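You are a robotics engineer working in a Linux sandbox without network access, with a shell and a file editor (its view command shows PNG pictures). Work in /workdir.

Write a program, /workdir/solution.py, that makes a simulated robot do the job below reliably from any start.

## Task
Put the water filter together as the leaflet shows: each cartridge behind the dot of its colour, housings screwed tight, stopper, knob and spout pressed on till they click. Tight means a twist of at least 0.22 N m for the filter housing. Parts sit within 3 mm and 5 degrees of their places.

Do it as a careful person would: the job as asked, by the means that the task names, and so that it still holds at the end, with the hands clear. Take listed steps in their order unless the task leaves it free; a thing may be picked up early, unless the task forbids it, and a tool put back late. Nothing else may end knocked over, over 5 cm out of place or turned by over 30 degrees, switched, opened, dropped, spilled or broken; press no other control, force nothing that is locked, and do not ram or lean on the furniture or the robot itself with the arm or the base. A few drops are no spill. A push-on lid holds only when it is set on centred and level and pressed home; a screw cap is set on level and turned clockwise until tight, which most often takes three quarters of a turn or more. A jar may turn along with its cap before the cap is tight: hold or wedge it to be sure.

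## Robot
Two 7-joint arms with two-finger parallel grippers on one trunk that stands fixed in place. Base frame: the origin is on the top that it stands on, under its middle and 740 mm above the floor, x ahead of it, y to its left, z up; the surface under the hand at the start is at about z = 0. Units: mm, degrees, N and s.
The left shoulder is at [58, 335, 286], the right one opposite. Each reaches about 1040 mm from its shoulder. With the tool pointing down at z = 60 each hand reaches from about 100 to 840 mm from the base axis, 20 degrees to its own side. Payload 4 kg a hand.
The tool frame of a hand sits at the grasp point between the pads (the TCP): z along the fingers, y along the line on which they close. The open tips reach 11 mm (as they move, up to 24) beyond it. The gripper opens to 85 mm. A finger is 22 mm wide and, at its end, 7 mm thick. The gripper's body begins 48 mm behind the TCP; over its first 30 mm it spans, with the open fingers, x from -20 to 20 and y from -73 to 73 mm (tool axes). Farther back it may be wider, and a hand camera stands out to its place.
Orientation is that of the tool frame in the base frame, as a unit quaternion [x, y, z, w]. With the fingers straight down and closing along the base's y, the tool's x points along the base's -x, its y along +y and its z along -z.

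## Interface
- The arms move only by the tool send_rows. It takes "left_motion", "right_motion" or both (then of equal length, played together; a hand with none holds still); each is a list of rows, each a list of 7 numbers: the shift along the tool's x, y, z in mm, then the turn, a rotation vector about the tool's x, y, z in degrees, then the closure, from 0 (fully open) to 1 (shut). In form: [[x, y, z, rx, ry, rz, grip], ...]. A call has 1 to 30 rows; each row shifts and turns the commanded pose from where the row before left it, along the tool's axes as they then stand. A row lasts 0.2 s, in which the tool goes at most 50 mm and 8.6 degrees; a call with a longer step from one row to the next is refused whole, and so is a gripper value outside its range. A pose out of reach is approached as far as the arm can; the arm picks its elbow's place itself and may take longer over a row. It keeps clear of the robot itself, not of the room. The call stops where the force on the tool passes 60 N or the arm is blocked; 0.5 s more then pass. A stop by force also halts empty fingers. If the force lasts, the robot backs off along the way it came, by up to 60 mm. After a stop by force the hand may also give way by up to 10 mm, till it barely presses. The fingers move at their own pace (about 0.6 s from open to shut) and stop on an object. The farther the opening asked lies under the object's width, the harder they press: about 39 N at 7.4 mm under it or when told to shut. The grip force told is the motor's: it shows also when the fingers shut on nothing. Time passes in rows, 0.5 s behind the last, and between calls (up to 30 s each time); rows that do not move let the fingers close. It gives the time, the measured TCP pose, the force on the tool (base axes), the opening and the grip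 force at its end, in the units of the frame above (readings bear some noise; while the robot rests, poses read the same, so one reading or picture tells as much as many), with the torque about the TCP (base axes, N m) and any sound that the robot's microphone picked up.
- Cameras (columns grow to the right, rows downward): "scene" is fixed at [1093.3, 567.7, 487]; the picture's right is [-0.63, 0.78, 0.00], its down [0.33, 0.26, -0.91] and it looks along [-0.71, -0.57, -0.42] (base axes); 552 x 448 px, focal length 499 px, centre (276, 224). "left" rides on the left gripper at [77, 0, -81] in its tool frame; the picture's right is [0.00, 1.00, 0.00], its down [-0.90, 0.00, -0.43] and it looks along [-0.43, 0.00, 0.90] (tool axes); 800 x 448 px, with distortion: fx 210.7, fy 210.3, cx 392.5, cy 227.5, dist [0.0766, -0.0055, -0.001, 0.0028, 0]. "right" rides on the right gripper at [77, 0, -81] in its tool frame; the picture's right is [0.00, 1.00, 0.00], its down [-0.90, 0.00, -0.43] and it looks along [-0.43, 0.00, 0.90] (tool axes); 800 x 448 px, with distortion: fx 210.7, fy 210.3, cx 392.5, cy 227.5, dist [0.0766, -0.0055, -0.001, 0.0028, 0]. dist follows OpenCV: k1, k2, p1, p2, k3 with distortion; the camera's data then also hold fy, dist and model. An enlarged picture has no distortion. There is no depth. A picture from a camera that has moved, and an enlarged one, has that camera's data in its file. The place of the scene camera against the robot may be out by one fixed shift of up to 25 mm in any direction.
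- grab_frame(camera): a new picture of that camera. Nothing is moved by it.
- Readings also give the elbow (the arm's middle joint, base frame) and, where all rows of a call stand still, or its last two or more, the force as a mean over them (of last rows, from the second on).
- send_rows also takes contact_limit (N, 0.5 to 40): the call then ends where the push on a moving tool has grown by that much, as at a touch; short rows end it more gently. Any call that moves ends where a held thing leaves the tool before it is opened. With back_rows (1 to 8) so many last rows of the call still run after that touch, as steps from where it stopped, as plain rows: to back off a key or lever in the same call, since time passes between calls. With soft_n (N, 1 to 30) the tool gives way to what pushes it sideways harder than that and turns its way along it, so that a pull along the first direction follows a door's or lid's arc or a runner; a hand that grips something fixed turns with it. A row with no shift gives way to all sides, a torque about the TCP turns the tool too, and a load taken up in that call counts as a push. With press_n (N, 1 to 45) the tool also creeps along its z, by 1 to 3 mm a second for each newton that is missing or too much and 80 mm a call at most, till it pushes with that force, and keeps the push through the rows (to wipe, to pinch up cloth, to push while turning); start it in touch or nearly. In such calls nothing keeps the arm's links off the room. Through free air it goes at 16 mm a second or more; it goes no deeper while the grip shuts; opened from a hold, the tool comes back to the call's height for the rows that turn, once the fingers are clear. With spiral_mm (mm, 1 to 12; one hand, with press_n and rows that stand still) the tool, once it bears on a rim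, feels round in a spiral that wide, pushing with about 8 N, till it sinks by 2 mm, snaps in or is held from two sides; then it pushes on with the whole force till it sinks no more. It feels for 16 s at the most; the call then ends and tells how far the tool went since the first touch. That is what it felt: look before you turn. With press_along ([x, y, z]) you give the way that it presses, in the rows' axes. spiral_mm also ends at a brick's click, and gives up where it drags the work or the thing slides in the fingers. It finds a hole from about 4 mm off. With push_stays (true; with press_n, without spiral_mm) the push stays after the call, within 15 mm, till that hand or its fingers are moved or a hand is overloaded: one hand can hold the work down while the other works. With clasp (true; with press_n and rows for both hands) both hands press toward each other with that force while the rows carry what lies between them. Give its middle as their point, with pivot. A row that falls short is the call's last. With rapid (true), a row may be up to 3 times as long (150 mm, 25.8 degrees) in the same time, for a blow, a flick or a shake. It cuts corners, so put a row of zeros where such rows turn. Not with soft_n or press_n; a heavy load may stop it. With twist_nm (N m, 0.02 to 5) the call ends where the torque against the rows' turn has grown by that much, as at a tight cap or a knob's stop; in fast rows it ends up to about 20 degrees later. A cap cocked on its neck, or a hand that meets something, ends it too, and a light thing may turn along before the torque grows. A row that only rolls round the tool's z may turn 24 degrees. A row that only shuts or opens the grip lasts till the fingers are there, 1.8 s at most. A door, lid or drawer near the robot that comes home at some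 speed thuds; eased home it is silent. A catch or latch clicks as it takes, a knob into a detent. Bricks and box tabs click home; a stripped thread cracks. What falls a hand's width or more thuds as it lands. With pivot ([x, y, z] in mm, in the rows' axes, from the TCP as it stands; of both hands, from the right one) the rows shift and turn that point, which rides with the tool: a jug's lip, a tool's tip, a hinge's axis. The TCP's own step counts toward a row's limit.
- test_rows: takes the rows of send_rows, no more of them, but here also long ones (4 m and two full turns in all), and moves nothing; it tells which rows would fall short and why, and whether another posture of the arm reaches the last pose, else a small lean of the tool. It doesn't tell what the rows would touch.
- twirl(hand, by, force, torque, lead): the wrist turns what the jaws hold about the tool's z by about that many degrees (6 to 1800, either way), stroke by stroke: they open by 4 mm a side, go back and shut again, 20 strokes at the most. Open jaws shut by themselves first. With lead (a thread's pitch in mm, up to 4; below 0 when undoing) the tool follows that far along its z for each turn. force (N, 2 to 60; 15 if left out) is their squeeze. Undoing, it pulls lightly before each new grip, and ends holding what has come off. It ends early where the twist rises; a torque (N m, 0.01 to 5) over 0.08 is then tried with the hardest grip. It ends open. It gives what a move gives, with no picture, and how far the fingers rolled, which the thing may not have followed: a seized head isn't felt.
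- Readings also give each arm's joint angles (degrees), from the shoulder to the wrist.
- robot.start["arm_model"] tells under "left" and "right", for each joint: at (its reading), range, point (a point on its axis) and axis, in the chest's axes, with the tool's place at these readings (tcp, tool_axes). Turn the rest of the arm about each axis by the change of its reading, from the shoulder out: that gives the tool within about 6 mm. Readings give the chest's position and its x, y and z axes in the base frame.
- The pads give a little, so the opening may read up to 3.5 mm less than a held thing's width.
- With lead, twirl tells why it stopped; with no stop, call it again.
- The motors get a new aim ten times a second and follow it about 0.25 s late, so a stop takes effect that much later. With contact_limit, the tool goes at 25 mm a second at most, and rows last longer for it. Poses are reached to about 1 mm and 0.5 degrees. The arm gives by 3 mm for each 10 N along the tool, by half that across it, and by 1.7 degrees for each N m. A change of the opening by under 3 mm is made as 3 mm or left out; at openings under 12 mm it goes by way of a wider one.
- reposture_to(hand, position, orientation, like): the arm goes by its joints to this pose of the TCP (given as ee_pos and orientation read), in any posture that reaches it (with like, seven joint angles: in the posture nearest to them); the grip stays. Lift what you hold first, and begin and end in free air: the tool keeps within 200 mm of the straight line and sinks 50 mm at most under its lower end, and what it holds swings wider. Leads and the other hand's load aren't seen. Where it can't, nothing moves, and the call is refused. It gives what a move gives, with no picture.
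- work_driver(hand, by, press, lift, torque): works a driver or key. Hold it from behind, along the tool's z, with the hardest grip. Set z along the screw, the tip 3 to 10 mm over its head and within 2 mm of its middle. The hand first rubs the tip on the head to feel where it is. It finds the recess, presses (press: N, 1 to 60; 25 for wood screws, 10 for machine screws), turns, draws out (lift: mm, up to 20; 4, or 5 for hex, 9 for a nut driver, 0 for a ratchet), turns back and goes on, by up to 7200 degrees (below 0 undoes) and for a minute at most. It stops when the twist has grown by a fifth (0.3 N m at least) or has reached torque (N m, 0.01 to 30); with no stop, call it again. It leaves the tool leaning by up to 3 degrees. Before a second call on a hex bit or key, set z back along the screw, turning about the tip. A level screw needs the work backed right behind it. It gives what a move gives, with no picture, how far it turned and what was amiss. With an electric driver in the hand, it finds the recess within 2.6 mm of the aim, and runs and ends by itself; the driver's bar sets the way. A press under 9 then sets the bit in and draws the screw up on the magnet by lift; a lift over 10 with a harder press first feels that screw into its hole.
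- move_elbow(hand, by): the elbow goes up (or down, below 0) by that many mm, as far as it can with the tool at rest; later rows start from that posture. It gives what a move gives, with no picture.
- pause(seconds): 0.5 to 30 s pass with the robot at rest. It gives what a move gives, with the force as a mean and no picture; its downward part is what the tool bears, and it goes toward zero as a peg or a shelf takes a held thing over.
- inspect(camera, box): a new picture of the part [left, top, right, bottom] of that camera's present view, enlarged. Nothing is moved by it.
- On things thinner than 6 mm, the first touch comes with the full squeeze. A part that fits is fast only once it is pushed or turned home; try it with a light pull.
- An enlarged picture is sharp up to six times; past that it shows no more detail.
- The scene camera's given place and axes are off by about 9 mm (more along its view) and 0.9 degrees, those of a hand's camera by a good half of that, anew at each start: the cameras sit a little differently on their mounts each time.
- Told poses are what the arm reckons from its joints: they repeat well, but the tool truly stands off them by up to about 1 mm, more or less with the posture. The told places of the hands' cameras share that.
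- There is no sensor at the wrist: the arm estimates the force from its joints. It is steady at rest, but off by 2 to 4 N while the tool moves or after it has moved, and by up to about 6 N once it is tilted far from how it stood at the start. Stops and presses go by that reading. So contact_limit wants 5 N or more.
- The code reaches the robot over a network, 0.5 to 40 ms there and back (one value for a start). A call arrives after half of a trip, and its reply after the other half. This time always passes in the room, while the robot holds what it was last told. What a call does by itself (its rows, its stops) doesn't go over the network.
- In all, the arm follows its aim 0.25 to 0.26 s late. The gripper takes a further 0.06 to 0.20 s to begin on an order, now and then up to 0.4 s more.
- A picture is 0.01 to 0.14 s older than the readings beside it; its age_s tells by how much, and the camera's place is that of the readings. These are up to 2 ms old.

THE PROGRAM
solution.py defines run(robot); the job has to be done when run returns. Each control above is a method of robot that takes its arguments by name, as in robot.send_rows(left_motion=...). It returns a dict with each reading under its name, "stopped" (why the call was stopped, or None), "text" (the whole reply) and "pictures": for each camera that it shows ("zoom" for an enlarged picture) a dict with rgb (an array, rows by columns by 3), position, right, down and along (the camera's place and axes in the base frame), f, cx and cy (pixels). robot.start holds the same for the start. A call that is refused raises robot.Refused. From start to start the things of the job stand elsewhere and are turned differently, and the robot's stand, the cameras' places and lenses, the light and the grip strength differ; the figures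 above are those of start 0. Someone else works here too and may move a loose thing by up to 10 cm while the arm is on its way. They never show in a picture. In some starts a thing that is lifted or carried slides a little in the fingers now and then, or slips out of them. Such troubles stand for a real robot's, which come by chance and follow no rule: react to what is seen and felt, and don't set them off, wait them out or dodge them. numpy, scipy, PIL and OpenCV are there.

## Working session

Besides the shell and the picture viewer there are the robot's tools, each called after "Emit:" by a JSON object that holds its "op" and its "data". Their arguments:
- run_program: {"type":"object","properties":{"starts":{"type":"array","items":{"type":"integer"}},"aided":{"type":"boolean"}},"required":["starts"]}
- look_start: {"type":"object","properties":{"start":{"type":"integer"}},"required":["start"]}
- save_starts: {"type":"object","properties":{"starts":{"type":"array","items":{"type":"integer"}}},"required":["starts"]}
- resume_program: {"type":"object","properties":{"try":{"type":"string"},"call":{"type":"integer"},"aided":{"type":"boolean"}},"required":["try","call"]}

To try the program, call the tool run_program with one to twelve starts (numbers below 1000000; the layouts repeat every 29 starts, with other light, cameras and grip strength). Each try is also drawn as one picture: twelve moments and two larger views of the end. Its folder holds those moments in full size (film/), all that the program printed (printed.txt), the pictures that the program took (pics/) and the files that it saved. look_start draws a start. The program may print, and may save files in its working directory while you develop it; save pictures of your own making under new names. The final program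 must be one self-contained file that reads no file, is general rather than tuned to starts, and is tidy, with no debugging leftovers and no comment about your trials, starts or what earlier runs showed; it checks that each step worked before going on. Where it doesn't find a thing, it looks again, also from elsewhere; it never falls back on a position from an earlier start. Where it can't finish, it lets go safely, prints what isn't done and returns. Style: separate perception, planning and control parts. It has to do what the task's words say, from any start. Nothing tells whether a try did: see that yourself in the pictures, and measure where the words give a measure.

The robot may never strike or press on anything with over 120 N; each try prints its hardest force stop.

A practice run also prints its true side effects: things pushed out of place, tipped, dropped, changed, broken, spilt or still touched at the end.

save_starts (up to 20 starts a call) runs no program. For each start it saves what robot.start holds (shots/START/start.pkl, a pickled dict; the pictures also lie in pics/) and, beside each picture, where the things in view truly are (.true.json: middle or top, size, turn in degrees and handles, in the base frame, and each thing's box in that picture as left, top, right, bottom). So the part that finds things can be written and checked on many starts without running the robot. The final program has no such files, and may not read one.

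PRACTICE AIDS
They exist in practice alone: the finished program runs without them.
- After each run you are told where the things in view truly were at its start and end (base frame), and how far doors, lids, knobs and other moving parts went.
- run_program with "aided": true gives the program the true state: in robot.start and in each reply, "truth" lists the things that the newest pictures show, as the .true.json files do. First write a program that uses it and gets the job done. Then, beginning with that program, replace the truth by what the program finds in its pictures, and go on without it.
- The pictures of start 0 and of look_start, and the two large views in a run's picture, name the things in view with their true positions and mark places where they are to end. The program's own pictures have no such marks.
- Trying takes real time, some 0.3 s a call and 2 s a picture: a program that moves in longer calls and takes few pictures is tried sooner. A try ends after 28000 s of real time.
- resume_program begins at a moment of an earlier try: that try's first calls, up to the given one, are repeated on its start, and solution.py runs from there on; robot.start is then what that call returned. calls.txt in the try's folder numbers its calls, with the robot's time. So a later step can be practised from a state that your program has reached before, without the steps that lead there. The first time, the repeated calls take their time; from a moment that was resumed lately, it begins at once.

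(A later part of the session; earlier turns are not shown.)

Emit:
{"op": "run_program", "data": {"starts": [226,227,228,229,230,231]}}

```text
start 226: the program ran to its end; ended at 861 s after 457 calls; force stops 0; side effects: none; picture: runs/051_start226/film.png
truly, at the start (base frame, mm): sealing ring middle [725.0, 121.0, 19.0], turned 147.0 degrees; white cartridge middle [722.0, 25.0, 44.0], turned -155.0 degrees; sealing ring middle [659.0, 163.0, 19.0], turned 147.0 degrees; black cartridge middle [778.0, -55.0, 44.0], turned -170.0 degrees; sealing ring middle [593.0, 205.0, 19.0], turned 147.0 degrees; orange cartridge middle [832.0, -149.0, 44.0], turned 164.0 degrees; filter housing middle [270.0, 113.0, 62.0], turned 170.0 degrees; filter housing middle [280.0, 22.0, 62.0], turned -172.0 degrees; filter housing middle [149.0, -59.0, 27.0], turned -29.0 degrees; filter spout middle [387.0, 166.0, 73.0], turned 178.0 degrees; drain stopper middle [475.0, 162.0, 25.0], turned 178.0 degrees; tap knob middle [494.0, 74.0, 11.0], turned -170.0 degrees; filter leaflet middle [426.0, -285.0, 133.0], turned -171.0 degrees; small block middle [440.0, 164.0, 11.0], turned 178.0 degrees; ribbed board middle [659.0, 163.0, 9.0], turned 147.0 degrees
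truly, at the end (base frame, mm): sealing ring middle [615.0, -51.0, 32.0], turned 135.0 degrees; white cartridge middle [615.0, -50.0, 88.0], turned -155.0 degrees; sealing ring middle [524.0, -50.0, 32.0], turned 118.0 degrees; black cartridge middle [526.0, -50.0, 88.0], turned 160.0 degrees; sealing ring middle [435.0, -50.0, 32.0], turned 105.0 degrees; orange cartridge middle [435.0, -50.0, 88.0], turned 73.0 degrees; filter housing middle [525.0, -50.0, 96.0], turned 127.0 degrees; filter housing middle [615.0, -50.0, 96.0], turned 154.0 degrees; filter housing middle [435.0, -50.0, 96.0], turned -80.0 degrees; filter spout middle [348.0, -63.0, 81.0], turned 179.0 degrees; drain stopper middle [570.0, 8.0, 34.0], turned 162.0 degrees; tap knob middle [365.0, 1.0, 41.0], turned -170.0 degrees
The filter is put together.

start 227: the program ran to its end; ended at 952 s after 515 calls; force stops 0; side effects: none; picture: runs/051_start227/film.png
truly, at the start (base frame, mm): sealing ring middle [743.0, 152.0, 19.0], turned -165.0 degrees; white cartridge middle [705.0, -44.0, 44.0], turned 175.0 degrees; sealing ring middle [668.0, 132.0, 19.0], turned -165.0 degrees; black cartridge middle [763.0, -45.0, 44.0], turned -168.0 degrees; sealing ring middle [593.0, 112.0, 19.0], turned -165.0 degrees; orange cartridge middle [843.0, -131.0, 44.0], turned -136.0 degrees; filter housing middle [282.0, 13.0, 62.0], turned -175.0 degrees; filter housing middle [257.0, -72.0, 62.0], turned 178.0 degrees; filter housing middle [155.0, 52.0, 62.0], turned -159.0 degrees; filter spout middle [336.0, 174.0, 73.0], turned -172.0 degrees; drain stopper middle [422.0, 186.0, 25.0], turned -172.0 degrees; tap knob middle [513.0, 75.0, 11.0], turned -170.0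 degrees; filter leaflet middle [414.0, -249.0, 133.0], turned 171.0 degrees; small block middle [387.0, 182.0, 11.0], turned -172.0 degrees; ribbed board middle [668.0, 132.0, 9.0], turned -165.0 degrees
truly, at the end (base frame, mm): sealing ring middle [435.0, -50.0, 32.0], turned 177.0 degrees; white cartridge middle [615.0, -50.0, 88.0], turned 174.0 degrees; sealing ring middle [526.0, -50.0, 32.0], turned 164.0 degrees; black cartridge middle [524.0, -50.0, 88.0], turned 161.0 degrees; sealing ring middle [616.0, -50.0, 32.0], turned -160.0 degrees; orange cartridge middle [436.0, -50.0, 88.0], turned 149.0 degrees; filter housing middle [435.0, -50.0, 96.0], turned 152.0 degrees; filter housing middle [525.0, -50.0, 96.0], turned 148.0 degrees; filter housing middle [615.0, -50.0, 96.0], turned 135.0 degrees; filter spout middle [348.0, -63.0, 81.0], turned -179.0 degrees; drain stopper middle [570.0, 8.0, 34.0], turned 158.0 degrees; tap knob middle [365.0, 1.0, 41.0], turned -170.0 degrees
housing behind the white dot: the housing slipped out of the fingers
housing behind the white dot: the housing does not go down into its place
The filter is put together.

start 228: the program ran to its end; ended at 1001 s after 525 calls; force stops 0; side effects: none; picture: runs/051_start228/film.png
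truly, at the start (base frame, mm): sealing ring middle [385.0, 437.0, 19.0], turned -110.0 degrees; white cartridge middle [521.0, 339.0, 44.0], turned -111.0 degrees; sealing ring middle [358.0, 363.0, 19.0], turned -110.0 degrees; black cartridge middle [561.0, 284.0, 44.0], turned -141.0 degrees; sealing ring middle [332.0, 290.0, 19.0], turned -110.0 degrees; orange cartridge middle [630.0, 258.0, 44.0], turned 41.0 degrees; filter housing middle [179.0, -11.0, 62.0], turned -109.0 degrees; filter housing middle [239.0, -113.0, 62.0], turned -120.0 degrees; filter housing middle [95.0, -180.0, 27.0], turned -86.0 degrees; filter spout middle [133.0, 112.0, 73.0], turned -118.0 degrees; drain stopper middle [174.0, 189.0, 25.0], turned -118.0 degrees; tap knob middle [247.0, 234.0, 11.0], turned -160.0 degrees; filter leaflet middle [448.0, -161.0, 133.0], turned -135.0 degrees; small block middle [158.0, 158.0, 11.0], turned -118.0 degrees; ribbed board middle [358.0, 363.0, 9.0], turned -110.0 degrees
truly, at the end (base frame, mm): sealing ring middle [343.0, 60.0, 32.0], turned 169.0 degrees; white cartridge middle [471.0, 187.0, 88.0], turned -158.0 degrees; black cartridge middle [407.0, 124.0, 88.0], turned -171.0 degrees; orange cartridge middle [343.0, 60.0, 88.0], turned -4.0 degrees; filter housing middle [470.0, 187.0, 96.0], turned -33.0 degrees; filter housing middle [407.0, 124.0, 96.0], turned -23.0 degrees; filter housing middle [343.0, 60.0, 96.0], turned 103.0 degrees; filter spout middle [291.0, -11.0, 81.0], turned -134.0 degrees; drain stopper middle [397.0, 197.0, 34.0], turned -145.0 degrees; tap knob middle [257.0, 47.0, 41.0], turned -175.0 degrees
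stopper: the stopper slipped out of the fingers
white cartridge: the white cartridge slipped out of the fingers
The filter is put together.

start 229: the program ran to its end; ended at 880 s after 469 calls; force stops 0; side effects: none; picture: runs/051_start229/film.png
truly, at the start (base frame, mm): sealing ring middle [731.0, 113.0, 19.0], turned 163.0 degrees; white cartridge middle [727.0, -11.0, 44.0], turned -164.0 degrees; sealing ring middle [657.0, 135.0, 19.0], turned 163.0 degrees; black cartridge middle [762.0, -91.0, 44.0], turned 153.0 degrees; sealing ring middle [582.0, 158.0, 19.0], turned 163.0 degrees; orange cartridge middle [827.0, -106.0, 44.0], turned 29.0 degrees; filter housing middle [250.0, -1.0, 27.0], turned -142.0 degrees; filter housing middle [261.0, -92.0, 62.0], turned -144.0 degrees; filter housing middle [150.0, -66.0, 62.0], turned -175.0 degrees; filter spout middle [401.0, 166.0, 73.0], turned -157.0 degrees; drain stopper middle [481.0, 201.0, 25.0], turned -157.0 degrees; tap knob middle [467.0, 88.0, 11.0], turned -160.0 degrees; filter leaflet middle [426.0, -277.0, 133.0], turned 174.0 degrees; small block middle [449.0, 187.0, 11.0], turned -157.0 degrees; ribbed board middle [657.0, 135.0, 9.0], turned 163.0 degrees
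truly, at the end (base frame, mm): sealing ring middle [435.0, -50.0, 32.0], turned 137.0 degrees; white cartridge middle [615.0, -51.0, 88.0], turned -179.0 degrees; sealing ring middle [616.0, -50.0, 32.0], turned 165.0 degrees; black cartridge middle [525.0, -50.0, 88.0], turned 122.0 degrees; sealing ring middle [525.0, -50.0, 32.0], turned 151.0 degrees; orange cartridge middle [435.0, -50.0, 88.0], turned -46.0 degrees; filter housing middle [435.0, -50.0, 96.0], turned -107.0 degrees; filter housing middle [615.0, -50.0, 96.0], turned -12.0 degrees; filter housing middle [525.0, -50.0, 96.0], turned -131.0 degrees; filter spout middle [348.0, -63.0, 81.0], turned 178.0 degrees; drain stopper middle [570.0, 8.0, 34.0], turned -172.0 degrees; tap knob middle [365.0, 1.0, 41.0], turned -160.0 degrees
The filter is put together.

start 230: the program ran to its end; ended at 853 s after 475 calls; force stops 0; side effects: none; picture: runs/051_start230/film.png
truly, at the start (base frame, mm): sealing ring middle [719.0, 100.0, 19.0], turned 176.0 degrees; white cartridge middle [759.0, 8.0, 44.0], turned -171.0 degrees; sealing ring middle [642.0, 106.0, 19.0], turned 176.0 degrees; black cartridge middle [707.0, -88.0, 44.0], turned -177.0 degrees; sealing ring middle [564.0, 111.0, 19.0], turned 176.0 degrees; orange cartridge middle [801.0, -140.0, 44.0], turned -91.0 degrees; filter housing middle [314.0, 100.0, 62.0], turned -179.0 degrees; filter housing middle [255.0, -20.0, 62.0], turned 176.0 degrees; filter housing middle [125.0, -75.0, 62.0], turned 155.0 degrees; filter spout middle [365.0, 177.0, 19.0], turned 17.0 degrees; drain stopper middle [462.0, 183.0, 25.0], turned -179.0 degrees; tap knob middle [474.0, 71.0, 11.0], turned -158.0 degrees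; filter leaflet middle [427.0, -250.0, 133.0], turned 173.0 degrees; small block middle [427.0, 183.0, 11.0], turned -179.0 degrees; ribbed board middle [642.0, 106.0, 9.0], turned 176.0 degrees
truly, at the end (base frame, mm): sealing ring middle [435.0, -49.0, 32.0], turned 180.0 degrees; white cartridge middle [615.0, -50.0, 88.0], turned -171.0 degrees; sealing ring middle [615.0, -51.0, 32.0], turned 171.0 degrees; black cartridge middle [525.0, -49.0, 88.0], turned 163.0 degrees; sealing ring middle [525.0, -51.0, 32.0], turned 167.0 degrees; orange cartridge middle [435.0, -50.0, 88.0], turned -166.0 degrees; filter housing middle [615.0, -50.0, 96.0], turned 151.0 degrees; filter housing middle [525.0, -50.0, 96.0], turned 142.0 degrees; filter housing middle [435.0, -50.0, 96.0], turned 108.0 degrees; filter spout middle [348.0, -63.0, 81.0], turned 179.0 degrees; drain stopper middle [570.0, 8.0, 34.0], turned 150.0 degrees; tap knob middle [365.0, 1.0, 41.0], turned -154.0 degrees
The filter is put together.

start 231: the program ran to its end; ended at 1737 s after 751 calls; force stops 0; side effects: none; picture: runs/051_start231/film.png
truly, at the start (base frame, mm): sealing ring middle [409.0, 426.0, 19.0], turned -119.0 degrees; white cartridge middle [482.0, 317.0, 44.0], turned -145.0 degrees; sealing ring middle [371.0, 358.0, 19.0], turned -119.0 degrees; black cartridge middle [553.0, 265.0, 44.0], turned 101.0 degrees; sealing ring middle [333.0, 290.0, 19.0], turned -119.0 degrees; orange cartridge middle [649.0, 315.0, 44.0], turned -144.0 degrees; filter housing middle [165.0, -24.0, 27.0], turned -175.0 degrees; filter housing middle [247.0, -146.0, 62.0], turned -137.0 degrees; filter housing middle [91.0, -151.0, 27.0], turned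 -19.0 degrees; filter spout middle [130.0, 77.0, 73.0], turned -116.0 degrees; drain stopper middle [168.0, 155.0, 25.0], turned -116.0 degrees; tap knob middle [248.0, 238.0, 11.0], turned -154.0 degrees; filter leaflet middle [534.0, -58.0, 133.0], turned -143.0 degrees; ribbed board middle [371.0, 358.0, 9.0], turned -119.0 degrees; small block middle [153.0, 123.0, 11.0], turned -116.0 degrees
truly, at the end (base frame, mm): white cartridge middle [470.0, 188.0, 88.0], turned -161.0 degrees; black cartridge middle [407.0, 124.0, 88.0], turned 71.0 degrees; sealing ring middle [469.0, 188.0, 32.0], turned -135.0 degrees; orange cartridge middle [343.0, 60.0, 88.0], turned 172.0 degrees; filter housing middle [343.0, 60.0, 96.0], turned -139.0 degrees; filter housing middle [407.0, 124.0, 96.0], turned 75.0 degrees; filter housing middle [59.0, -255.0, 27.0], turned 77.0 degrees; filter spout middle [130.0, 77.0, 73.0], turned -116.0 degrees; drain stopper middle [397.0, 197.0, 34.0], turned -146.0 degrees; tap knob middle [257.0, 47.0, 41.0], turned -169.0 degrees
housing behind the white dot: the housing slipped out of the fingers
housing behind the orange dot: the housing slipped out of the fingers
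housing behind the black dot: the housing had to be pushed
housing behind the white dot: the housing had to be pushed
housing behind the white dot: the housing is a little off where it was
housing behind the white dot: the housing can be neither gripped nor pushed
housing behind the white dot: the housing can be neither gripped nor pushed
housing behind the white dot: the housing can be neither gripped nor pushed
housing behind the white dot: the housing can be neither gripped nor pushed
housing behind the white dot: the housing can be neither gripped nor pushed
housing behind the white dot: the housing can be neither gripped nor pushed
housing behind the white dot: the housing can be neither gripped nor pushed
housing behind the white dot: the housing can be neither gripped nor pushed
housing behind the white dot: the housing can be neither gripped nor pushed
housing behind the white dot: the housing can be neither gripped nor pushed
Stopped: gave up on the housing behind the white dot
Not done: housing behind the white dot, spout.
```

View /workdir/runs/051_start231/film.png

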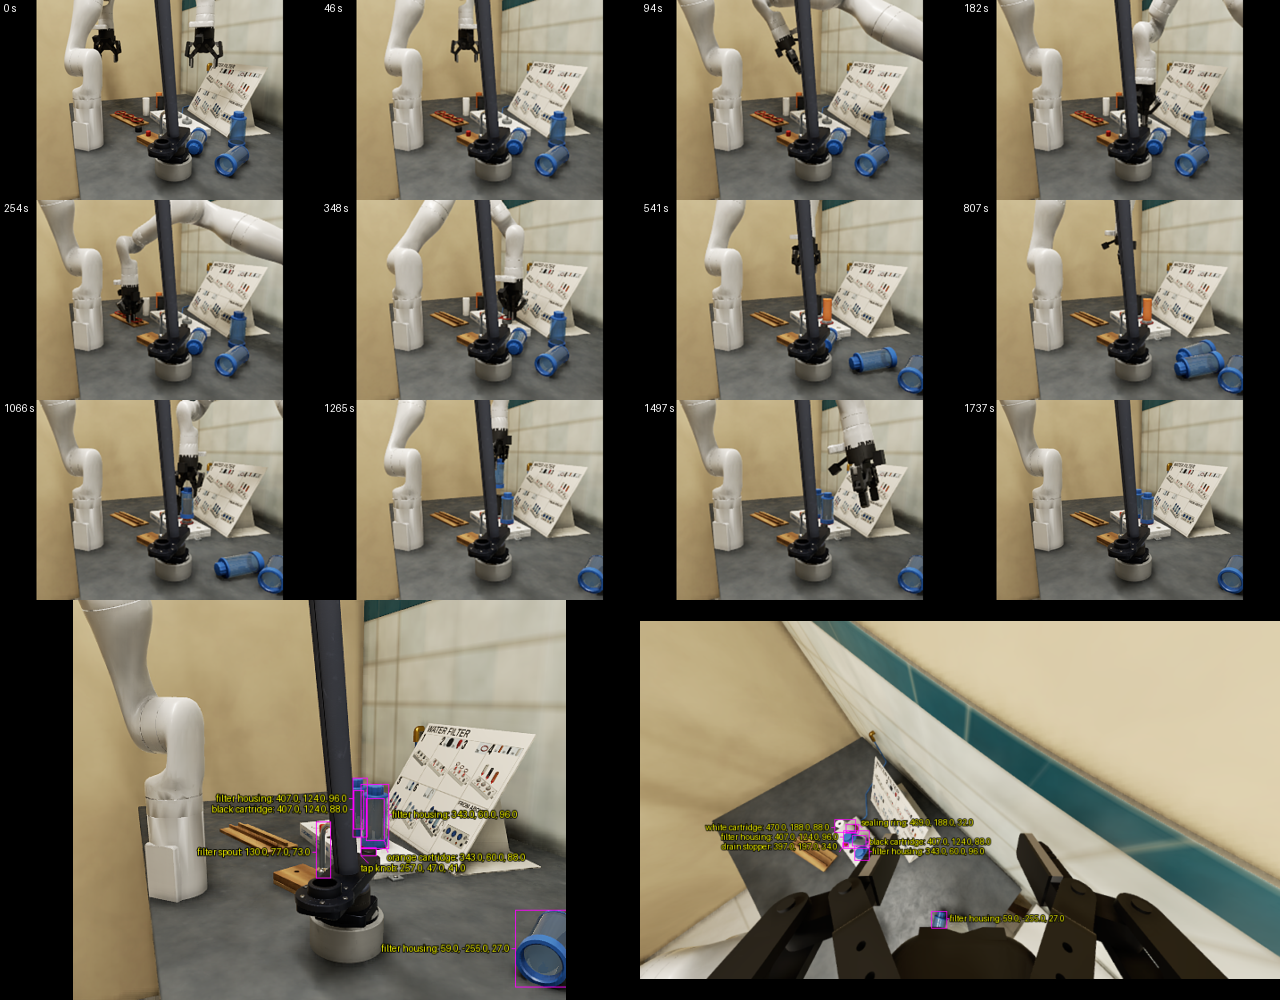

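```bash
cd /workdir && wc -l src/*.py && grep -n "^def \|^class \|    def " src/4*.py src/5*.py | cut -c1-150 && ls runs/051_start231 && ls runs/051_start231/pics | wc -l
```

```text
   164 src/00_head.py
    58 src/10_models.py
    74 src/11_kinds.py
   107 src/12_kin.py
   182 src/20_views.py
   100 src/21_base.py
   155 src/22_fit.py
   254 src/23_scene.py
   161 src/31_world.py
   293 src/32_grips.py
   124 src/40_control.py
   204 src/41_looking.py
   309 src/42_handling.py
   196 src/50_job.py
  2381 total
src/40_control.py:7:class Trouble(Exception):
src/40_control.py:11:class Hopeless(Exception):
src/40_control.py:15:class Rig:
src/40_control.py:18:    def __init__(self, robot):
src/40_control.py:28:    def call(self, name, **arguments):
src/40_control.py:37:    def told_pose(self, hand):
src/40_control.py:40:    def pose(self, hand):
src/40_control.py:43:    def joints(self):
src/40_control.py:46:    def width(self, hand):
src/40_control.py:49:    def rows(self, hand, steps, **options):
src/40_control.py:57:    def line(self, hand, target, stride=30.0, **options):
src/40_control.py:66:    def roll(self, hand, degrees):
src/40_control.py:70:    def rest(self, hand, count=1, **options):
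src/40_control.py:73:    def push(self, hand, force, **options):
src/40_control.py:77:    def set_opening(self, hand, opening):
src/40_control.py:81:    def twirl(self, hand, **arguments):
src/40_control.py:86:    def swing(self, hand, goal):
src/40_control.py:101:    def camera(self, hand, tool):
src/40_control.py:104:    def shot(self, hand, picture):
src/40_control.py:107:    def wide_shot(self, hand):
src/40_control.py:110:    def close_shot(self, hand, points, margin):
src/40_control.py:120:    def wide_view(self, hand):
src/40_control.py:123:    def close_view(self, hand, points, margin=12.0):
src/41_looking.py:11:class Scout:
src/41_looking.py:14:    def __init__(self, robot):
src/41_looking.py:18:    def tool(self):
src/41_looking.py:21:    def planner(self, hand=None, without=None):
src/41_looking.py:28:    def travel(self, posture, spheres=None, without=None):
src/41_looking.py:44:    def park(self):
src/41_looking.py:47:    def use(self, hand):
src/41_looking.py:52:    def viewpoints(self, hand, point, distance, used_yaws=(), apart=120, pitches=(0, 20, -15)):
src/41_looking.py:60:    def go_look(self, tools):
src/41_looking.py:73:    def vantages(self, point, distance, count):
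src/41_looking.py:88:    def look_at(self, point, distance, count):
src/41_looking.py:91:    def find_base(self):
src/41_looking.py:103:    def look_about(self):
src/41_looking.py:109:        def shows_marks(tool):
src/41_looking.py:125:    def calibrate(self):
src/41_looking.py:141:    def get_to_know(self):
src/41_looking.py:154:    def look_everywhere(self):
src/41_looking.py:158:    def sightings(self, thing, near):
src/41_looking.py:170:    def seek(self, thing, near):
src/41_looking.py:185:    def study(self, thing, views=()):
src/41_looking.py:197:    def sits_home(self, thing, seat, least):
src/42_handling.py:16:class Hold:
src/42_handling.py:25:    def shifted(self):
src/42_handling.py:31:class Fitter(Scout):
src/42_handling.py:34:    def __init__(self, robot):
src/42_handling.py:38:    def move(self, target, stride=30.0, **options):
src/42_handling.py:45:    def forget(self, thing, point):
src/42_handling.py:49:    def lose(self, thing, point, why):
src/42_handling.py:53:    def check_hold(self):
src/42_handling.py:65:    def back_off(self):
src/42_handling.py:73:    def reach_for(self, thing, pick):
src/42_handling.py:93:    def confirm(self, thing, views, tolerance):
src/42_handling.py:103:    def straddle(self, ring, grip):
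src/42_handling.py:113:    def take(self, thing, pick):
src/42_handling.py:128:    def lift(self, pick):
src/42_handling.py:140:    def study_hold(self, freely):
src/42_handling.py:159:    def carry(self, targets):
src/42_handling.py:173:    def lower(self, placement, first_touch, tolerance):
src/42_handling.py:183:            def height():
src/42_handling.py:204:    def let_go(self, pose, retreat):
src/42_handling.py:214:    def feel_down(self, lowest=None):
src/42_handling.py:220:    def set_down(self, targets):
src/42_handling.py:228:    def nudge(self, thing, shifts):
src/42_handling.py:244:    def press_home(self):
src/42_handling.py:253:    def press_from_above(self, thing, seat):
src/42_handling.py:274:    def screw_tight(self):
src/42_handling.py:285:    def resting_places(self):
src/42_handling.py:291:    def rise(self):
src/42_handling.py:298:    def put_away(self):
src/50_job.py:12:class Assembler(Fitter):
src/50_job.py:15:    def __init__(self, robot):
src/50_job.py:19:    def plan(self, thing, options, goals):
src/50_job.py:20:        def surcharge(hand, grip):
src/50_job.py:26:    def plan_mounting(self, thing, seat):
src/50_job.py:37:    def plan_regrip(self, thing, seat):
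src/50_job.py:39:        def handy(targets):
src/50_job.py:51:    def advance(self, seat):
src/50_job.py:80:    def seize(self, thing, hand, pick):
src/50_job.py:85:    def regrip(self, thing, hand, pick, targets):
src/50_job.py:93:    def mount(self, thing, seat, hand, pick, targets):
src/50_job.py:116:    def tighten(self, thing, seat):
src/50_job.py:127:    def approve(self, thing, seat, fast):
src/50_job.py:135:    def audit(self):
src/50_job.py:147:    def open_seats(self):
src/50_job.py:151:    def next_seat(self):
src/50_job.py:153:        def taken(seat):
src/50_job.py:158:    def assemble(self):
src/50_job.py:163:    def fill_seats(self):
src/50_job.py:178:    def leave(self):
src/50_job.py:185:def run(robot):
calls.txt
film
film.png
pics
printed.txt
solution.py
370
```

```bash
cd /workdir && cat src/31_world.py src/32_grips.py
```

```text
# ======================================================================
# Planning: obstacles, postures and routes
# ======================================================================

FREE_AIR = 24.0


class Planner:
    """Finds clear postures and routes for one arm among solids, the other arm standing still."""

    def __init__(self, arms, joints, hand, solids):
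        self.arm, self.now, self.solids = arms[hand], joints[hand], solids
        other = other_hand(hand)
        points, _, tcp, R = (v[0] for v in arms[other].forward(joints[other][None]))
        self.robot = [rod(arm.shoulder * [1, 1, 0], arm.shoulder + 55 * EZ, 56) for arm in arms.values()]
        self.stranger = [self.robot[HANDS.index(other)], rod(points[1], points[3], 66), rod(points[3], points[5], 62),
                         Solid(Pose(points[3]), (62, 62, 62)), Solid(Pose(points[5]), (55, 55, 55)),
                         Solid(Pose(tcp, R) @ Pose([28, 0, -140]), (80, 76, 166))]

    def hand_clearance(self, poses, spheres):
        """Room around the hand, and what it holds, at each tool pose."""
        centres = np.stack([pose.apply(spheres[:, :3]) for pose in poses])
        return np.minimum(clearance(self.solids, centres, spheres[:, 3]),
                          clearance(self.robot + self.stranger, centres, spheres[:, 3]) - 12)

    def link_clearance(self, q):
        """Room around the arm's links, less what their rough shapes may be off by."""
        points, _, tcp, R = self.arm.forward(q)
        shoulder, elbow, wrist = points[:, 1], points[:, 3], points[:, 5]
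        flange = tcp - 200 * R[..., 2]
        centres = np.stack([shoulder + s * (elbow - shoulder) for s in (0.3, 0.45, 0.6, 0.75, 0.88, 1)]
                           + [elbow + s * (wrist - elbow) for s in (0.2, 0.4, 0.6, 0.8, 1)]
                           + [wrist + s * (flange - wrist) for s in (0.5, 1)], 1)
        radii = np.array([52, 50, 50, 52, 58, 64, 56, 50, 46, 48, 56, 50, 46], float)
        least = clearance(self.solids + self.stranger, centres, radii)
        return np.minimum(least, clearance(self.robot, centres[:, 8:], radii[8:])) - 10

    def clearance(self, q, spheres):
        _, _, tcp, R = self.arm.forward(q)
        centres = tcp[:, None] + spheres[:, :3] @ R.transpose(0, 2, 1)
        return np.minimum.reduce([self.link_clearance(q) + 12, clearance(self.solids, centres, spheres[:, 3]),
                                  clearance(self.robot + self.stranger, centres, spheres[:, 3]) - 12])

    def effort(self, q, since):
        """About the seconds it takes to go from one posture to others."""
        change = np.abs(q - since)
        return change[..., :6].max(-1) / 20 + change[..., 6] / 100

    def posture(self, poses, since=None, margin=6.0):
        """Best (cost, posture) at the first pose from which straight moves lead through the rest."""
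        q = self.arm.postures(poses[0])
        if not len(q):
            return None
        since = self.now if since is None else since
        near, error = self.arm.settle(since[None], poses[0].p, poses[0].R, rounds=12)
        q = np.vstack([q, near[error < 1]])
        path, fine = q[:, None], np.ones(len(q), bool)
        for start, end in zip(poses, poses[1:]):
            more, keeps_up = self.arm.follow(path[:, -1], start, end)
            path, fine = np.concatenate([path, more], 1), fine & keeps_up
        limits = self.arm.margin(path).min(1)
        fine &= limits > margin
        if not fine.any():
            return None
        path, limits = path[fine], limits[fine]
        room = self.link_clearance(path.reshape(-1, 7)).reshape(path.shape[:2]).min(1)
        elbow = self.arm.forward(path[:, 0])[0][:, 3, 2]
        cost = (self.effort(path[:, 0], since) + np.maximum(25 - limits, 0) / 3 + np.maximum(35 - room, 0) / 4
                + (710 - elbow) / 60 + np.maximum(15 - np.abs(path[..., 5]).min(1), 0) / 3)
        cost[room < 4] = np.inf
        best = cost.argmin()
        return (cost[best], path[best, 0]) if np.isfinite(cost[best]) else None

    def sweep(self, a, b):
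        """Postures along a move by the joints, close enough to test for collisions."""
        change = np.abs(b - a)
        steps = int(max(change[:4].max() / 1.2, change[4:6].max() / 2.5, change[6] / 8)) + 2
        return np.linspace(a, b, steps)

    def waypoints(self, ends):
        """Postures that tend to lie on the way between two: lifted, drawn back, or folded high over the shoulder."""
        nodes = []
        for q in ends:
            pose = self.arm.pose(q)
            outward = unit(pose.p * [1, 1, 0])
            nodes += [q, np.array([q[0], 12, 0, 75, 0, 93, q[6]]), np.array([q[0], 12, 0, 15, 0, 85, q[6]])]
            for shift in (EZ * 50, EZ * 110, EZ * 160, EZ * 220, -pose.z * 70, (outward + EZ) * 90):
                path, keeps_up = self.arm.follow(q[None], pose, pose.shifted(shift))
                nodes += list(path[keeps_up, -1])
        return np.array([[*q[:6], roll] for q in nodes for roll in ends[:, 6]])

    def reachable(self, q, start):
        """Which postures the robot would take when asked: not at a limit, not with the tool staying where it is."""
        stays = np.linalg.norm(self.arm.forward(q)[2] - self.arm.pose(start).p, axis=1) < 15
        return (self.arm.margin(q) > 4) & ~(stays & (np.abs(q - start)[:, :6].max(1) > 8))

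    def route(self, goal, spheres, start=None, patience=1):
        """Postures that lead to the goal by clear joint moves, or None; `patience` scales how long it is sought."""
        ends = np.array([self.now if start is None else start, goal])
        least = self.clearance(ends, spheres).min() - 2
        for need in sorted({min(22.0, least), min(11.0, least)}, reverse=True):
            chance, nodes, blocked, passed = np.random.default_rng(0), ends, set(), set()
            for spread in (0, *(15, 40) * (patience if need <= 11 else 1), None):
                path = self.search(nodes, spheres, need, blocked, passed)
                if path:
                    return path
                if spread is not None:
                    fresh = chance.normal(chance.choice(nodes, 50), spread) if spread else self.waypoints(ends)
                    clear = self.reachable(fresh, ends[0]) & (self.clearance(fresh, spheres) >= need)
                    nodes = np.vstack([nodes, fresh[clear]])
        return None

    def search(self, nodes, spheres, need, blocked, passed):
        """Shortest way from node 0 to node 1, low if the hand is laden; moves are tested once they lie on it."""
        cost = self.effort(nodes[:, None], nodes) + 0.8
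        if len(spheres) > len(hand_spheres(0)):
            cost += self.arm.forward(nodes)[2][:, 2].clip(200) / 60 - 3
        for edge in blocked:
            cost[edge] = cost[edge[::-1]] = np.inf
        for _ in range(80):
            _, before = dijkstra(cost, indices=0, return_predecessors=True)
            if before[1] < 0:
                return None
            way = [1]
            while way[0] != 0:
                way.insert(0, before[way[0]])
            for edge in zip(way, way[1:]):
                if edge not in passed:
                    sweep = self.sweep(*nodes[list(edge)])
                    if any(self.clearance(part, spheres).min() < need for part in (sweep[::6], sweep)):
                        blocked.add(edge)
                        cost[edge] = cost[edge[::-1]] = np.inf
                        break
                    passed.add(edge)
            else:
                return list(nodes[way[1:]])
        return None

    def way_out(self, tool, spheres, directions, least):
        """A straight move into free air, as (shift, least room on the way), or None."""
        steps, least = np.r_[0, 7, 14, 21, np.arange(30, 261, 10)], max(least, 1)
        for direction in directions:
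            room = self.hand_clearance([tool.shifted(direction * step) for step in steps], spheres)
            free = np.flatnonzero((room > np.clip(room.max() - 3, FREE_AIR / 2, FREE_AIR)) & (steps >= least))
            if len(free) and room[1:free[0] + 1].min() > min(room[0], 1.5) - 0.5:
                return direction * steps[free[0]], room[1:free[0] + 1].min()
        return None

    def best_view(self, tools):
        """The tool pose in free air that is easiest to take, as (posture, pose), or None."""
        room = self.hand_clearance(tools, hand_spheres(FULL_OPENING))
        options = [(self.posture([tool]), tool) for tool, clear in zip(tools, room > FREE_AIR) if clear]
        options = [(found[0] + angle_between(tool.z, -EZ) / 10, found[1], tool) for found, tool in options if found]
        return min(options, key=lambda option: option[0])[1:] if options else None

    def parking(self):
        """A posture that holds the hand high over its own shoulder, out of the other arm's way."""
        q = np.array([[swing, -25, 0, 50, 0, 105, roll] for swing in (0, 10, -10)
                      for roll in (self.now[6].clip(-150, 150), 0, 90, -90, 150)], float)
        return q[self.clearance(q, hand_spheres(FULL_OPENING)).clip(max=20).argmax()]


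# ======================================================================
# Planning: grips, picks and placements
# ======================================================================

@dataclass(eq=False)
class Grip:
    """A way to hold a part: the tool's pose in the part's frame, the part's width there and the opening around it."""
    pose: Pose
    width: float
    opening: float
    cost: float

    @property
    def upright(self):
        return self.pose.z[2] < -0.999

    @property
    def release(self):
        """The opening that lets the part go; a finger inside a ring has little room."""
        return self.width + (5 if self.width < 9 else 9)


def grips(height, width, depth, pitches=(0,), yaws=(0,), cost=0.0, aside=0.0):
    """Grips about a point on a part's axis, with the fingertips `depth` beyond it."""
    return [Grip(Pose(EZ * height, tool_down(yaw, pitch)) @ Pose([0, aside, depth - fingertip(width)]),
                 width, width + slack, cost + extra + abs(pitch) / 12 + (pitch < 0))
            for pitch, yaw, (slack, extra) in product(pitches, yaws, ((16, 0), (9, 6), (5.5, 25)))]


def side_grips(height, width, depth, pitches, cost):
    """Grips across a cylinder; one that reaches far round it holds best."""
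    return grips(height, width, depth, pitches, cost=cost) + grips(height, width, 0.65 * depth, pitches, cost=cost + 14)


def arch_grips():
    """Grips across the bend of the spout's tube, for a spout that lies too close to something for any other."""
    bends = [Pose([ARCH_RADIUS, 0, ARCH_HEIGHT], turn(EY, angle)) @ Pose(-20.1 * EX) for angle in (54, 90, 126)]
    return [replace(grip, pose=bend @ grip.pose) for bend in bends
            for grip in grips(0, 13.3, 3, (90,), (60, 75, 90, 105, 120, 240, 255, 270, 285, 300), cost=24)]


def usable(kind, options):
    """The grips, cheapest first, by which the open hand comes in without touching the part."""
    def room(grip):
        spheres = hand_spheres(grip.opening)
        centres = np.stack([grip.pose.backed(by).apply(spheres[:, :3]) for by in range(0, 80, 8)])
        return clearance(kind.solids, centres, spheres[:, 3]).min()

    return sorted((grip for grip in options if room(grip) > 2), key=lambda grip: grip.cost)


GRIPS = {kind: usable(kind, options) for kind, options in {
    KNOB: grips(13, 29, 7) + grips(13, 29, 3, (45, 60, -45, 75), cost=5) + grips(8, 29, 3, (135, -135), cost=9),
    STOPPER: grips(21, 17.5, 6) + grips(23, 17.5, 4, (60, 75, -60, 50), cost=5)
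    + grips(17, 17.5, 4, (135, -135), cost=9),
    RING: [grip for aside in (24.3, -24.3) for grip in grips(2, 8, 0.4, aside=aside)],
    **{kind: grips(72, 35.5, 10, (0, 15, -15, 30, -30, 45, -45)) + side_grips(60, 35.5, 12, (45, 60, -45, -60, 75), 3)
       for kind in CARTRIDGES.values()},
    HOUSING: grips(100, 52.6, 16) + grips(117, 33, 6, cost=7) + grips(119, 33, 4, (15, -15, 30, -30), cost=14)
    + side_grips(82, 52.6, 20, (60, 50, -50, -60, 75, 40, -40, 90), 5)
    + side_grips(55, 52.6, 20, (60, -50, -60, 75, 90), 9) + side_grips(40, 52.6, 20, (130, -130), 12),
    SPOUT: grips(88, 10, 10) + grips(88, 10, 10, yaws=(180,), cost=8)
    + grips(32, 21, 4, (60, 75, -60, 50), range(0, 360, 15), cost=5)
    + grips(62, 9.2, 5, (60, 75, 90), range(0, 360, 15), cost=16) + arch_grips(),
}.items()}


@dataclass
class Pick:
    """From `posture` the hand comes in against `approach` to the part at `source` and leaves by `lift`."""
    cost: float
    grip: Grip
    source: Pose
    posture: np.ndarray
    approach: np.ndarray
    lift: np.ndarray

    def lifted(self, arm):
        """The posture in which the pick ends."""
        tool = self.source @ self.grip.pose
        return arm.follow(self.posture[None], tool.shifted(self.approach), tool.shifted(self.lift))[0][0, -1]


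@dataclass
class Placement:
    """From `posture` the hand comes down against `hover` till the part is at `target` and leaves by `retreat`."""
    cost: float
    target: Pose
    posture: np.ndarray
    hover: np.ndarray
    retreat: np.ndarray


def spins(pose):
    """A pose turned about its own z all the way round, beginning with its x in an upright plane."""
    up = pose.R[2]
    first = heading(up) if abs(up[2]) < 0.9 else 0.0
    return [pose @ flat_pose(0, 0, first + yaw) for yaw in range(0, 360, 15)]


def lookalikes(kind, pose):
    """All poses in which a part fills the same room."""
    poses = [pose] + [pose @ Pose(2 * kind.middle, turn(EX, 180))] * kind.reversible
    return [spun for pose in poses for spun in spins(pose)] if kind.round else poses


def laid_flat(thing, spots, seed):
    """A random few ways to lay a part just over spots of the table without turning it over, each a list of poses."""
    kind, rests = thing.kind, fallen(thing.kind, 2.5)
    ways = [lookalikes(kind, Pose(spot) @ rest)[::12] for spot in spots for rest in rests
            if abs(rest.z[2] - rests[0].z[2]) < 0.01 and (kind.round or rest.R[2] @ thing.pose.R[2] > -0.5)]
    return [ways[i] for i in np.random.default_rng(seed).permutation(len(ways))[:20]]


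def laden(kind, held, width):
    """Spheres of the hand together with a part at a pose in the tool frame."""
    return np.vstack([hand_spheres(width), np.c_[held.apply(kind.skin), np.zeros(len(kind.skin))]])


LIFTS = unit(np.vstack([EZ, circle(0.4, 6) + EZ, circle(1.3, 8) + EZ, circle(4, 8) + EZ]))


def crowding(room):
    return 2.5 * max(0.0, 6.5 - room)


def fitting(planner, tools, openings):
    """Which tool poses leave room for the hand at each of the openings."""
    return np.all([planner.hand_clearance(tools, hand_spheres(opening)) > 0.3 for opening in openings], 0)


# A ring's wall is best pinched with the fingertips past its underside: how far they sink, and how wide they are open.
RING_SINK, RING_OPENING = 6.5, 13.0


def plan_shove(planner, ring, grip):
    """The least shift of a ring toward the gripped side that leaves a gap for the fingertips under it, or None."""
    tool = (ring @ grip.pose).backed(-RING_SINK)
    shoves = np.arange(0, 10.1)[:, None] * unit(ring.R @ (grip.pose.p * [1, 1, 0]))
    tools, spheres = [tool.shifted(shove) for shove in shoves], hand_spheres(RING_OPENING)
    tips = spheres[spheres[:, 2] > fingertip(RING_OPENING) - 5]
    clear = (planner.hand_clearance(tools, tips) > 3.2) & (planner.hand_clearance(tools, spheres) > 0.3)
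    return shoves[clear.argmax()] if clear.any() else None


def plan_pick(planner, thing, grip, lifting=True):
    """The easiest way to take a thing by a grip, or None; the planner must not know the thing."""
    sources = lookalikes(thing.kind, thing.pose)
    tools = [source @ grip.pose for source in sources]
    loaded, picks = laden(thing.kind, grip.pose.inv(), grip.width), []
    for source, tool, fits in zip(sources, tools, fitting(planner, tools, (grip.opening, grip.width))):
        if not fits or tool.z[2] > -0.5:
            continue
        way_in = planner.way_out(tool, hand_spheres(grip.opening), [-tool.z], 70)
        way_up = way_in and (planner.way_out(tool, loaded, LIFTS, 40) if lifting else (EZ, np.inf))
        found = way_up and planner.posture([tool.shifted(way_in[0]), tool, tool.shifted(way_up[0])])
        if found:
            cost = grip.cost + found[0] + crowding(way_in[1]) + angle_between(way_up[0], EZ) / 4
            if thing.kind is RING:
                shove = plan_shove(planner, source, grip)
                cost += 20 if shove is None else np.linalg.norm(shove) / 2
            picks.append(Pick(cost, grip, source, found[1], way_in[0], way_up[0]))
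    return min(picks, key=lambda pick: pick.cost, default=None)


def plan_placement(planner, neighbours, kind, grip, targets, since):
    """The easiest way to set a part held by a grip down at one of the targets, or None."""
    tools = [target @ grip.pose for target in targets]
    loaded, placements = laden(kind, grip.pose.inv(), grip.width), []
    for target, tool, fits in zip(targets, tools, fitting(planner, tools, (grip.release, grip.width))):
        if not fits or clearance(neighbours, target.apply(kind.skin), 0.0) < -1:
            continue
        steps = np.arange(40, 261, 10)
        free = planner.hand_clearance([tool.raised(step) for step in steps], loaded) > FREE_AIR
        way_down = free.any() and planner.way_out(tool, hand_spheres(grip.width), [EZ], steps[free.argmax()])
        way_back = way_down and planner.way_out(tool, hand_spheres(grip.release), [-tool.z], 70)
        found = way_back and planner.posture([tool.shifted(way_down[0]), tool, tool.shifted(way_back[0])], since)
        if found:
            cost = found[0] + crowding(min(way_down[1], way_back[1]))
            placements.append(Placement(cost, target, found[1], way_down[0], way_back[0]))
    return min(placements, key=lambda placement: placement.cost, default=None)


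def roomier_shifts(solids, thing):
    """The level shifts by which a thing slides past the solids to more room, the best first."""
    shifts = circle(1, 16)[:, None] * np.arange(0, 46, 1.5)[:, None]
    gaps = clearance(solids, (thing.pose.apply(thing.kind.skin) + shifts[:, :, None])[..., None, :], 0.0, 35.0)
    free = np.minimum.accumulate(gaps.min(2), 1) > min(gaps[0, 0].min(), 0) - 1
    gain = (gaps.mean(2) - gaps[0, 0].mean()) * free
    return [shifts[i, gain[i].argmax()] for i in np.argsort(-gain.max(1)) if gain[i].max() > 0.2]


def plan_push(planner, thing, shifts):
    """A way to push a thing by one of the shifts with shut fingertips, as (posture, start pose, stroke), or None."""
    heights, spheres = thing.pose.apply(thing.kind.skin)[:, 2], hand_spheres(0)

    def gaps(tools):
        return clearance(thing.solids, np.stack([tool.apply(spheres[:, :3]) for tool in tools]), spheres[:, 3])

    for shift in shifts:
        for height, yaw in product(np.arange(heights.min() + 1, heights.max() - 2, 3), range(0, 360, 90)):
            centred = Pose([*thing.middle[:2], height + fingertip(0)], tool_down(heading(shift) + yaw))
            line = [centred.shifted(step * unit(shift)) for step in range(-110, 20, 1)]
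            near = gaps(line) < 0
            start, stroke = line[near.argmax() - 4], shift + 4 * unit(shift)
            way = [start.raised(by) for by in (90, 60, 40, 20, 10)] + [start.shifted(stroke * i / 5) for i in range(6)]
            way += [way[-1].raised(by) for by in (20, 50, 90)]
            if near.any() and gaps(way[:6]).min() > 1 and planner.hand_clearance(way, spheres).min() > 0.8:
                found = planner.posture(way)
                if found:
                    return found[1], start, stroke
    return None


def plan_transfer(planners, surcharge, neighbours, thing, options, goals):
    """The easiest (hand, pick, targets) that brings a thing to a goal, or None.

    `planners` holds a planner for each hand, and `surcharge` rates a hand with a grip. `goals` are lists of
    target poses, the best first; with None in their place the thing is only gripped where it is.
    """
    def work_out(hand, grip):
        """Yields (cost, None) before each slow step, so that the most promising way is always pursued first."""
        planner, extra = planners[hand], surcharge(hand, grip)
        yield extra + grip.cost + 6, None
        pick = plan_pick(planner, thing, grip, goals is not None)
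        if not pick:
            return
        for rank, targets in enumerate([None] if goals is None else goals):
            cost = extra + pick.cost + 3 * rank
            yield cost + 3, None
            placement = targets and plan_placement(planner, neighbours, thing.kind, grip, targets, pick.posture)
            if targets and not placement:
                continue
            cost += placement.cost if placement else 3
            yield cost, None
            if not planner.route(pick.posture, hand_spheres(grip.opening)):
                return
            if not placement or planner.route(placement.posture, laden(thing.kind, grip.pose.inv(), grip.width),
                                              pick.lifted(planner.arm)):
                yield cost, (hand, pick, targets)

    ways = heapq.merge(*(work_out(hand, grip) for grip, hand in product(options, planners)), key=lambda way: way[0])
    return next((plan for _, plan in ways if plan), None)


def spare_spots(scene, thing, near):
    """A few bare places on the table, with room around them, where a thing can wait; those near a point first."""
    points = scene.base.apply([[x, y, 0] for x in range(-440, 441, 30) for y in range(-290, 91, 30)])
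    room = clearance(scene.solids(thing)[1:], (points[:, None] + EZ * np.array([[10], [60], [110]])), 0.0, 140.0)
    spots = []
    for i in np.argsort(np.linalg.norm(points - near, axis=1) - 3 * room):
        if (len(spots) < 5 and room[i] > 62 and all(np.linalg.norm(points[i] - spot) > 85 for spot in spots)
                and scene.is_bare(points[i], 45)):
            spots.append(points[i])
    return spots


@dataclass(eq=False)
class Seat:
    """A place on the base, with the part that is mounted there once it is."""
    name: str
    kind: Kind
    foot: Pose
    part: Thing = None
    attempts: int = 0

    def __post_init__(self):
        self.mouth, self.loose, self.home = (self.foot.raised(level) for level in LEVELS[self.kind])

    def fill(self, thing):
        thing.pose, thing.mounted, self.part = self.home, True, thing

    def holds(self, thing):
        """Whether a thing is on this seat, fastened or not; a ring that sits aslant goes down under the housing."""
        offset = self.home.local(thing.middle) - thing.kind.middle
        upright = abs(thing.pose.z[2]) if thing.kind.reversible else thing.pose.z[2]
        sideways, height, slant = (2.5, 7.5, 0.95) if thing.kind is RING else (4, 9, 0.99)
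        return np.hypot(*offset[:2]) < sideways and abs(offset[2]) < height and upright > slant


def leaflet_steps(base, dots):
    """The seats in the leaflet's order; those of one step may be filled in any order."""
    def seat(name, kind, place):
        return Seat(name, kind, base @ Pose([*place, 0]))

    bosses = list(zip(dots, BOSSES))
    return [[seat("knob", KNOB, TAP_STEM), seat("stopper", STOPPER, DRAIN_HOLE)],
            [seat(f"ring behind the {dot} dot", RING, boss) for dot, boss in bosses],
            [seat(f"{dot} cartridge", CARTRIDGES[dot], boss) for dot, boss in bosses],
            [seat(f"housing behind the {dot} dot", HOUSING, boss) for dot, boss in bosses],
            [seat("spout", SPOUT, SPOUT_HOLE)]]
```

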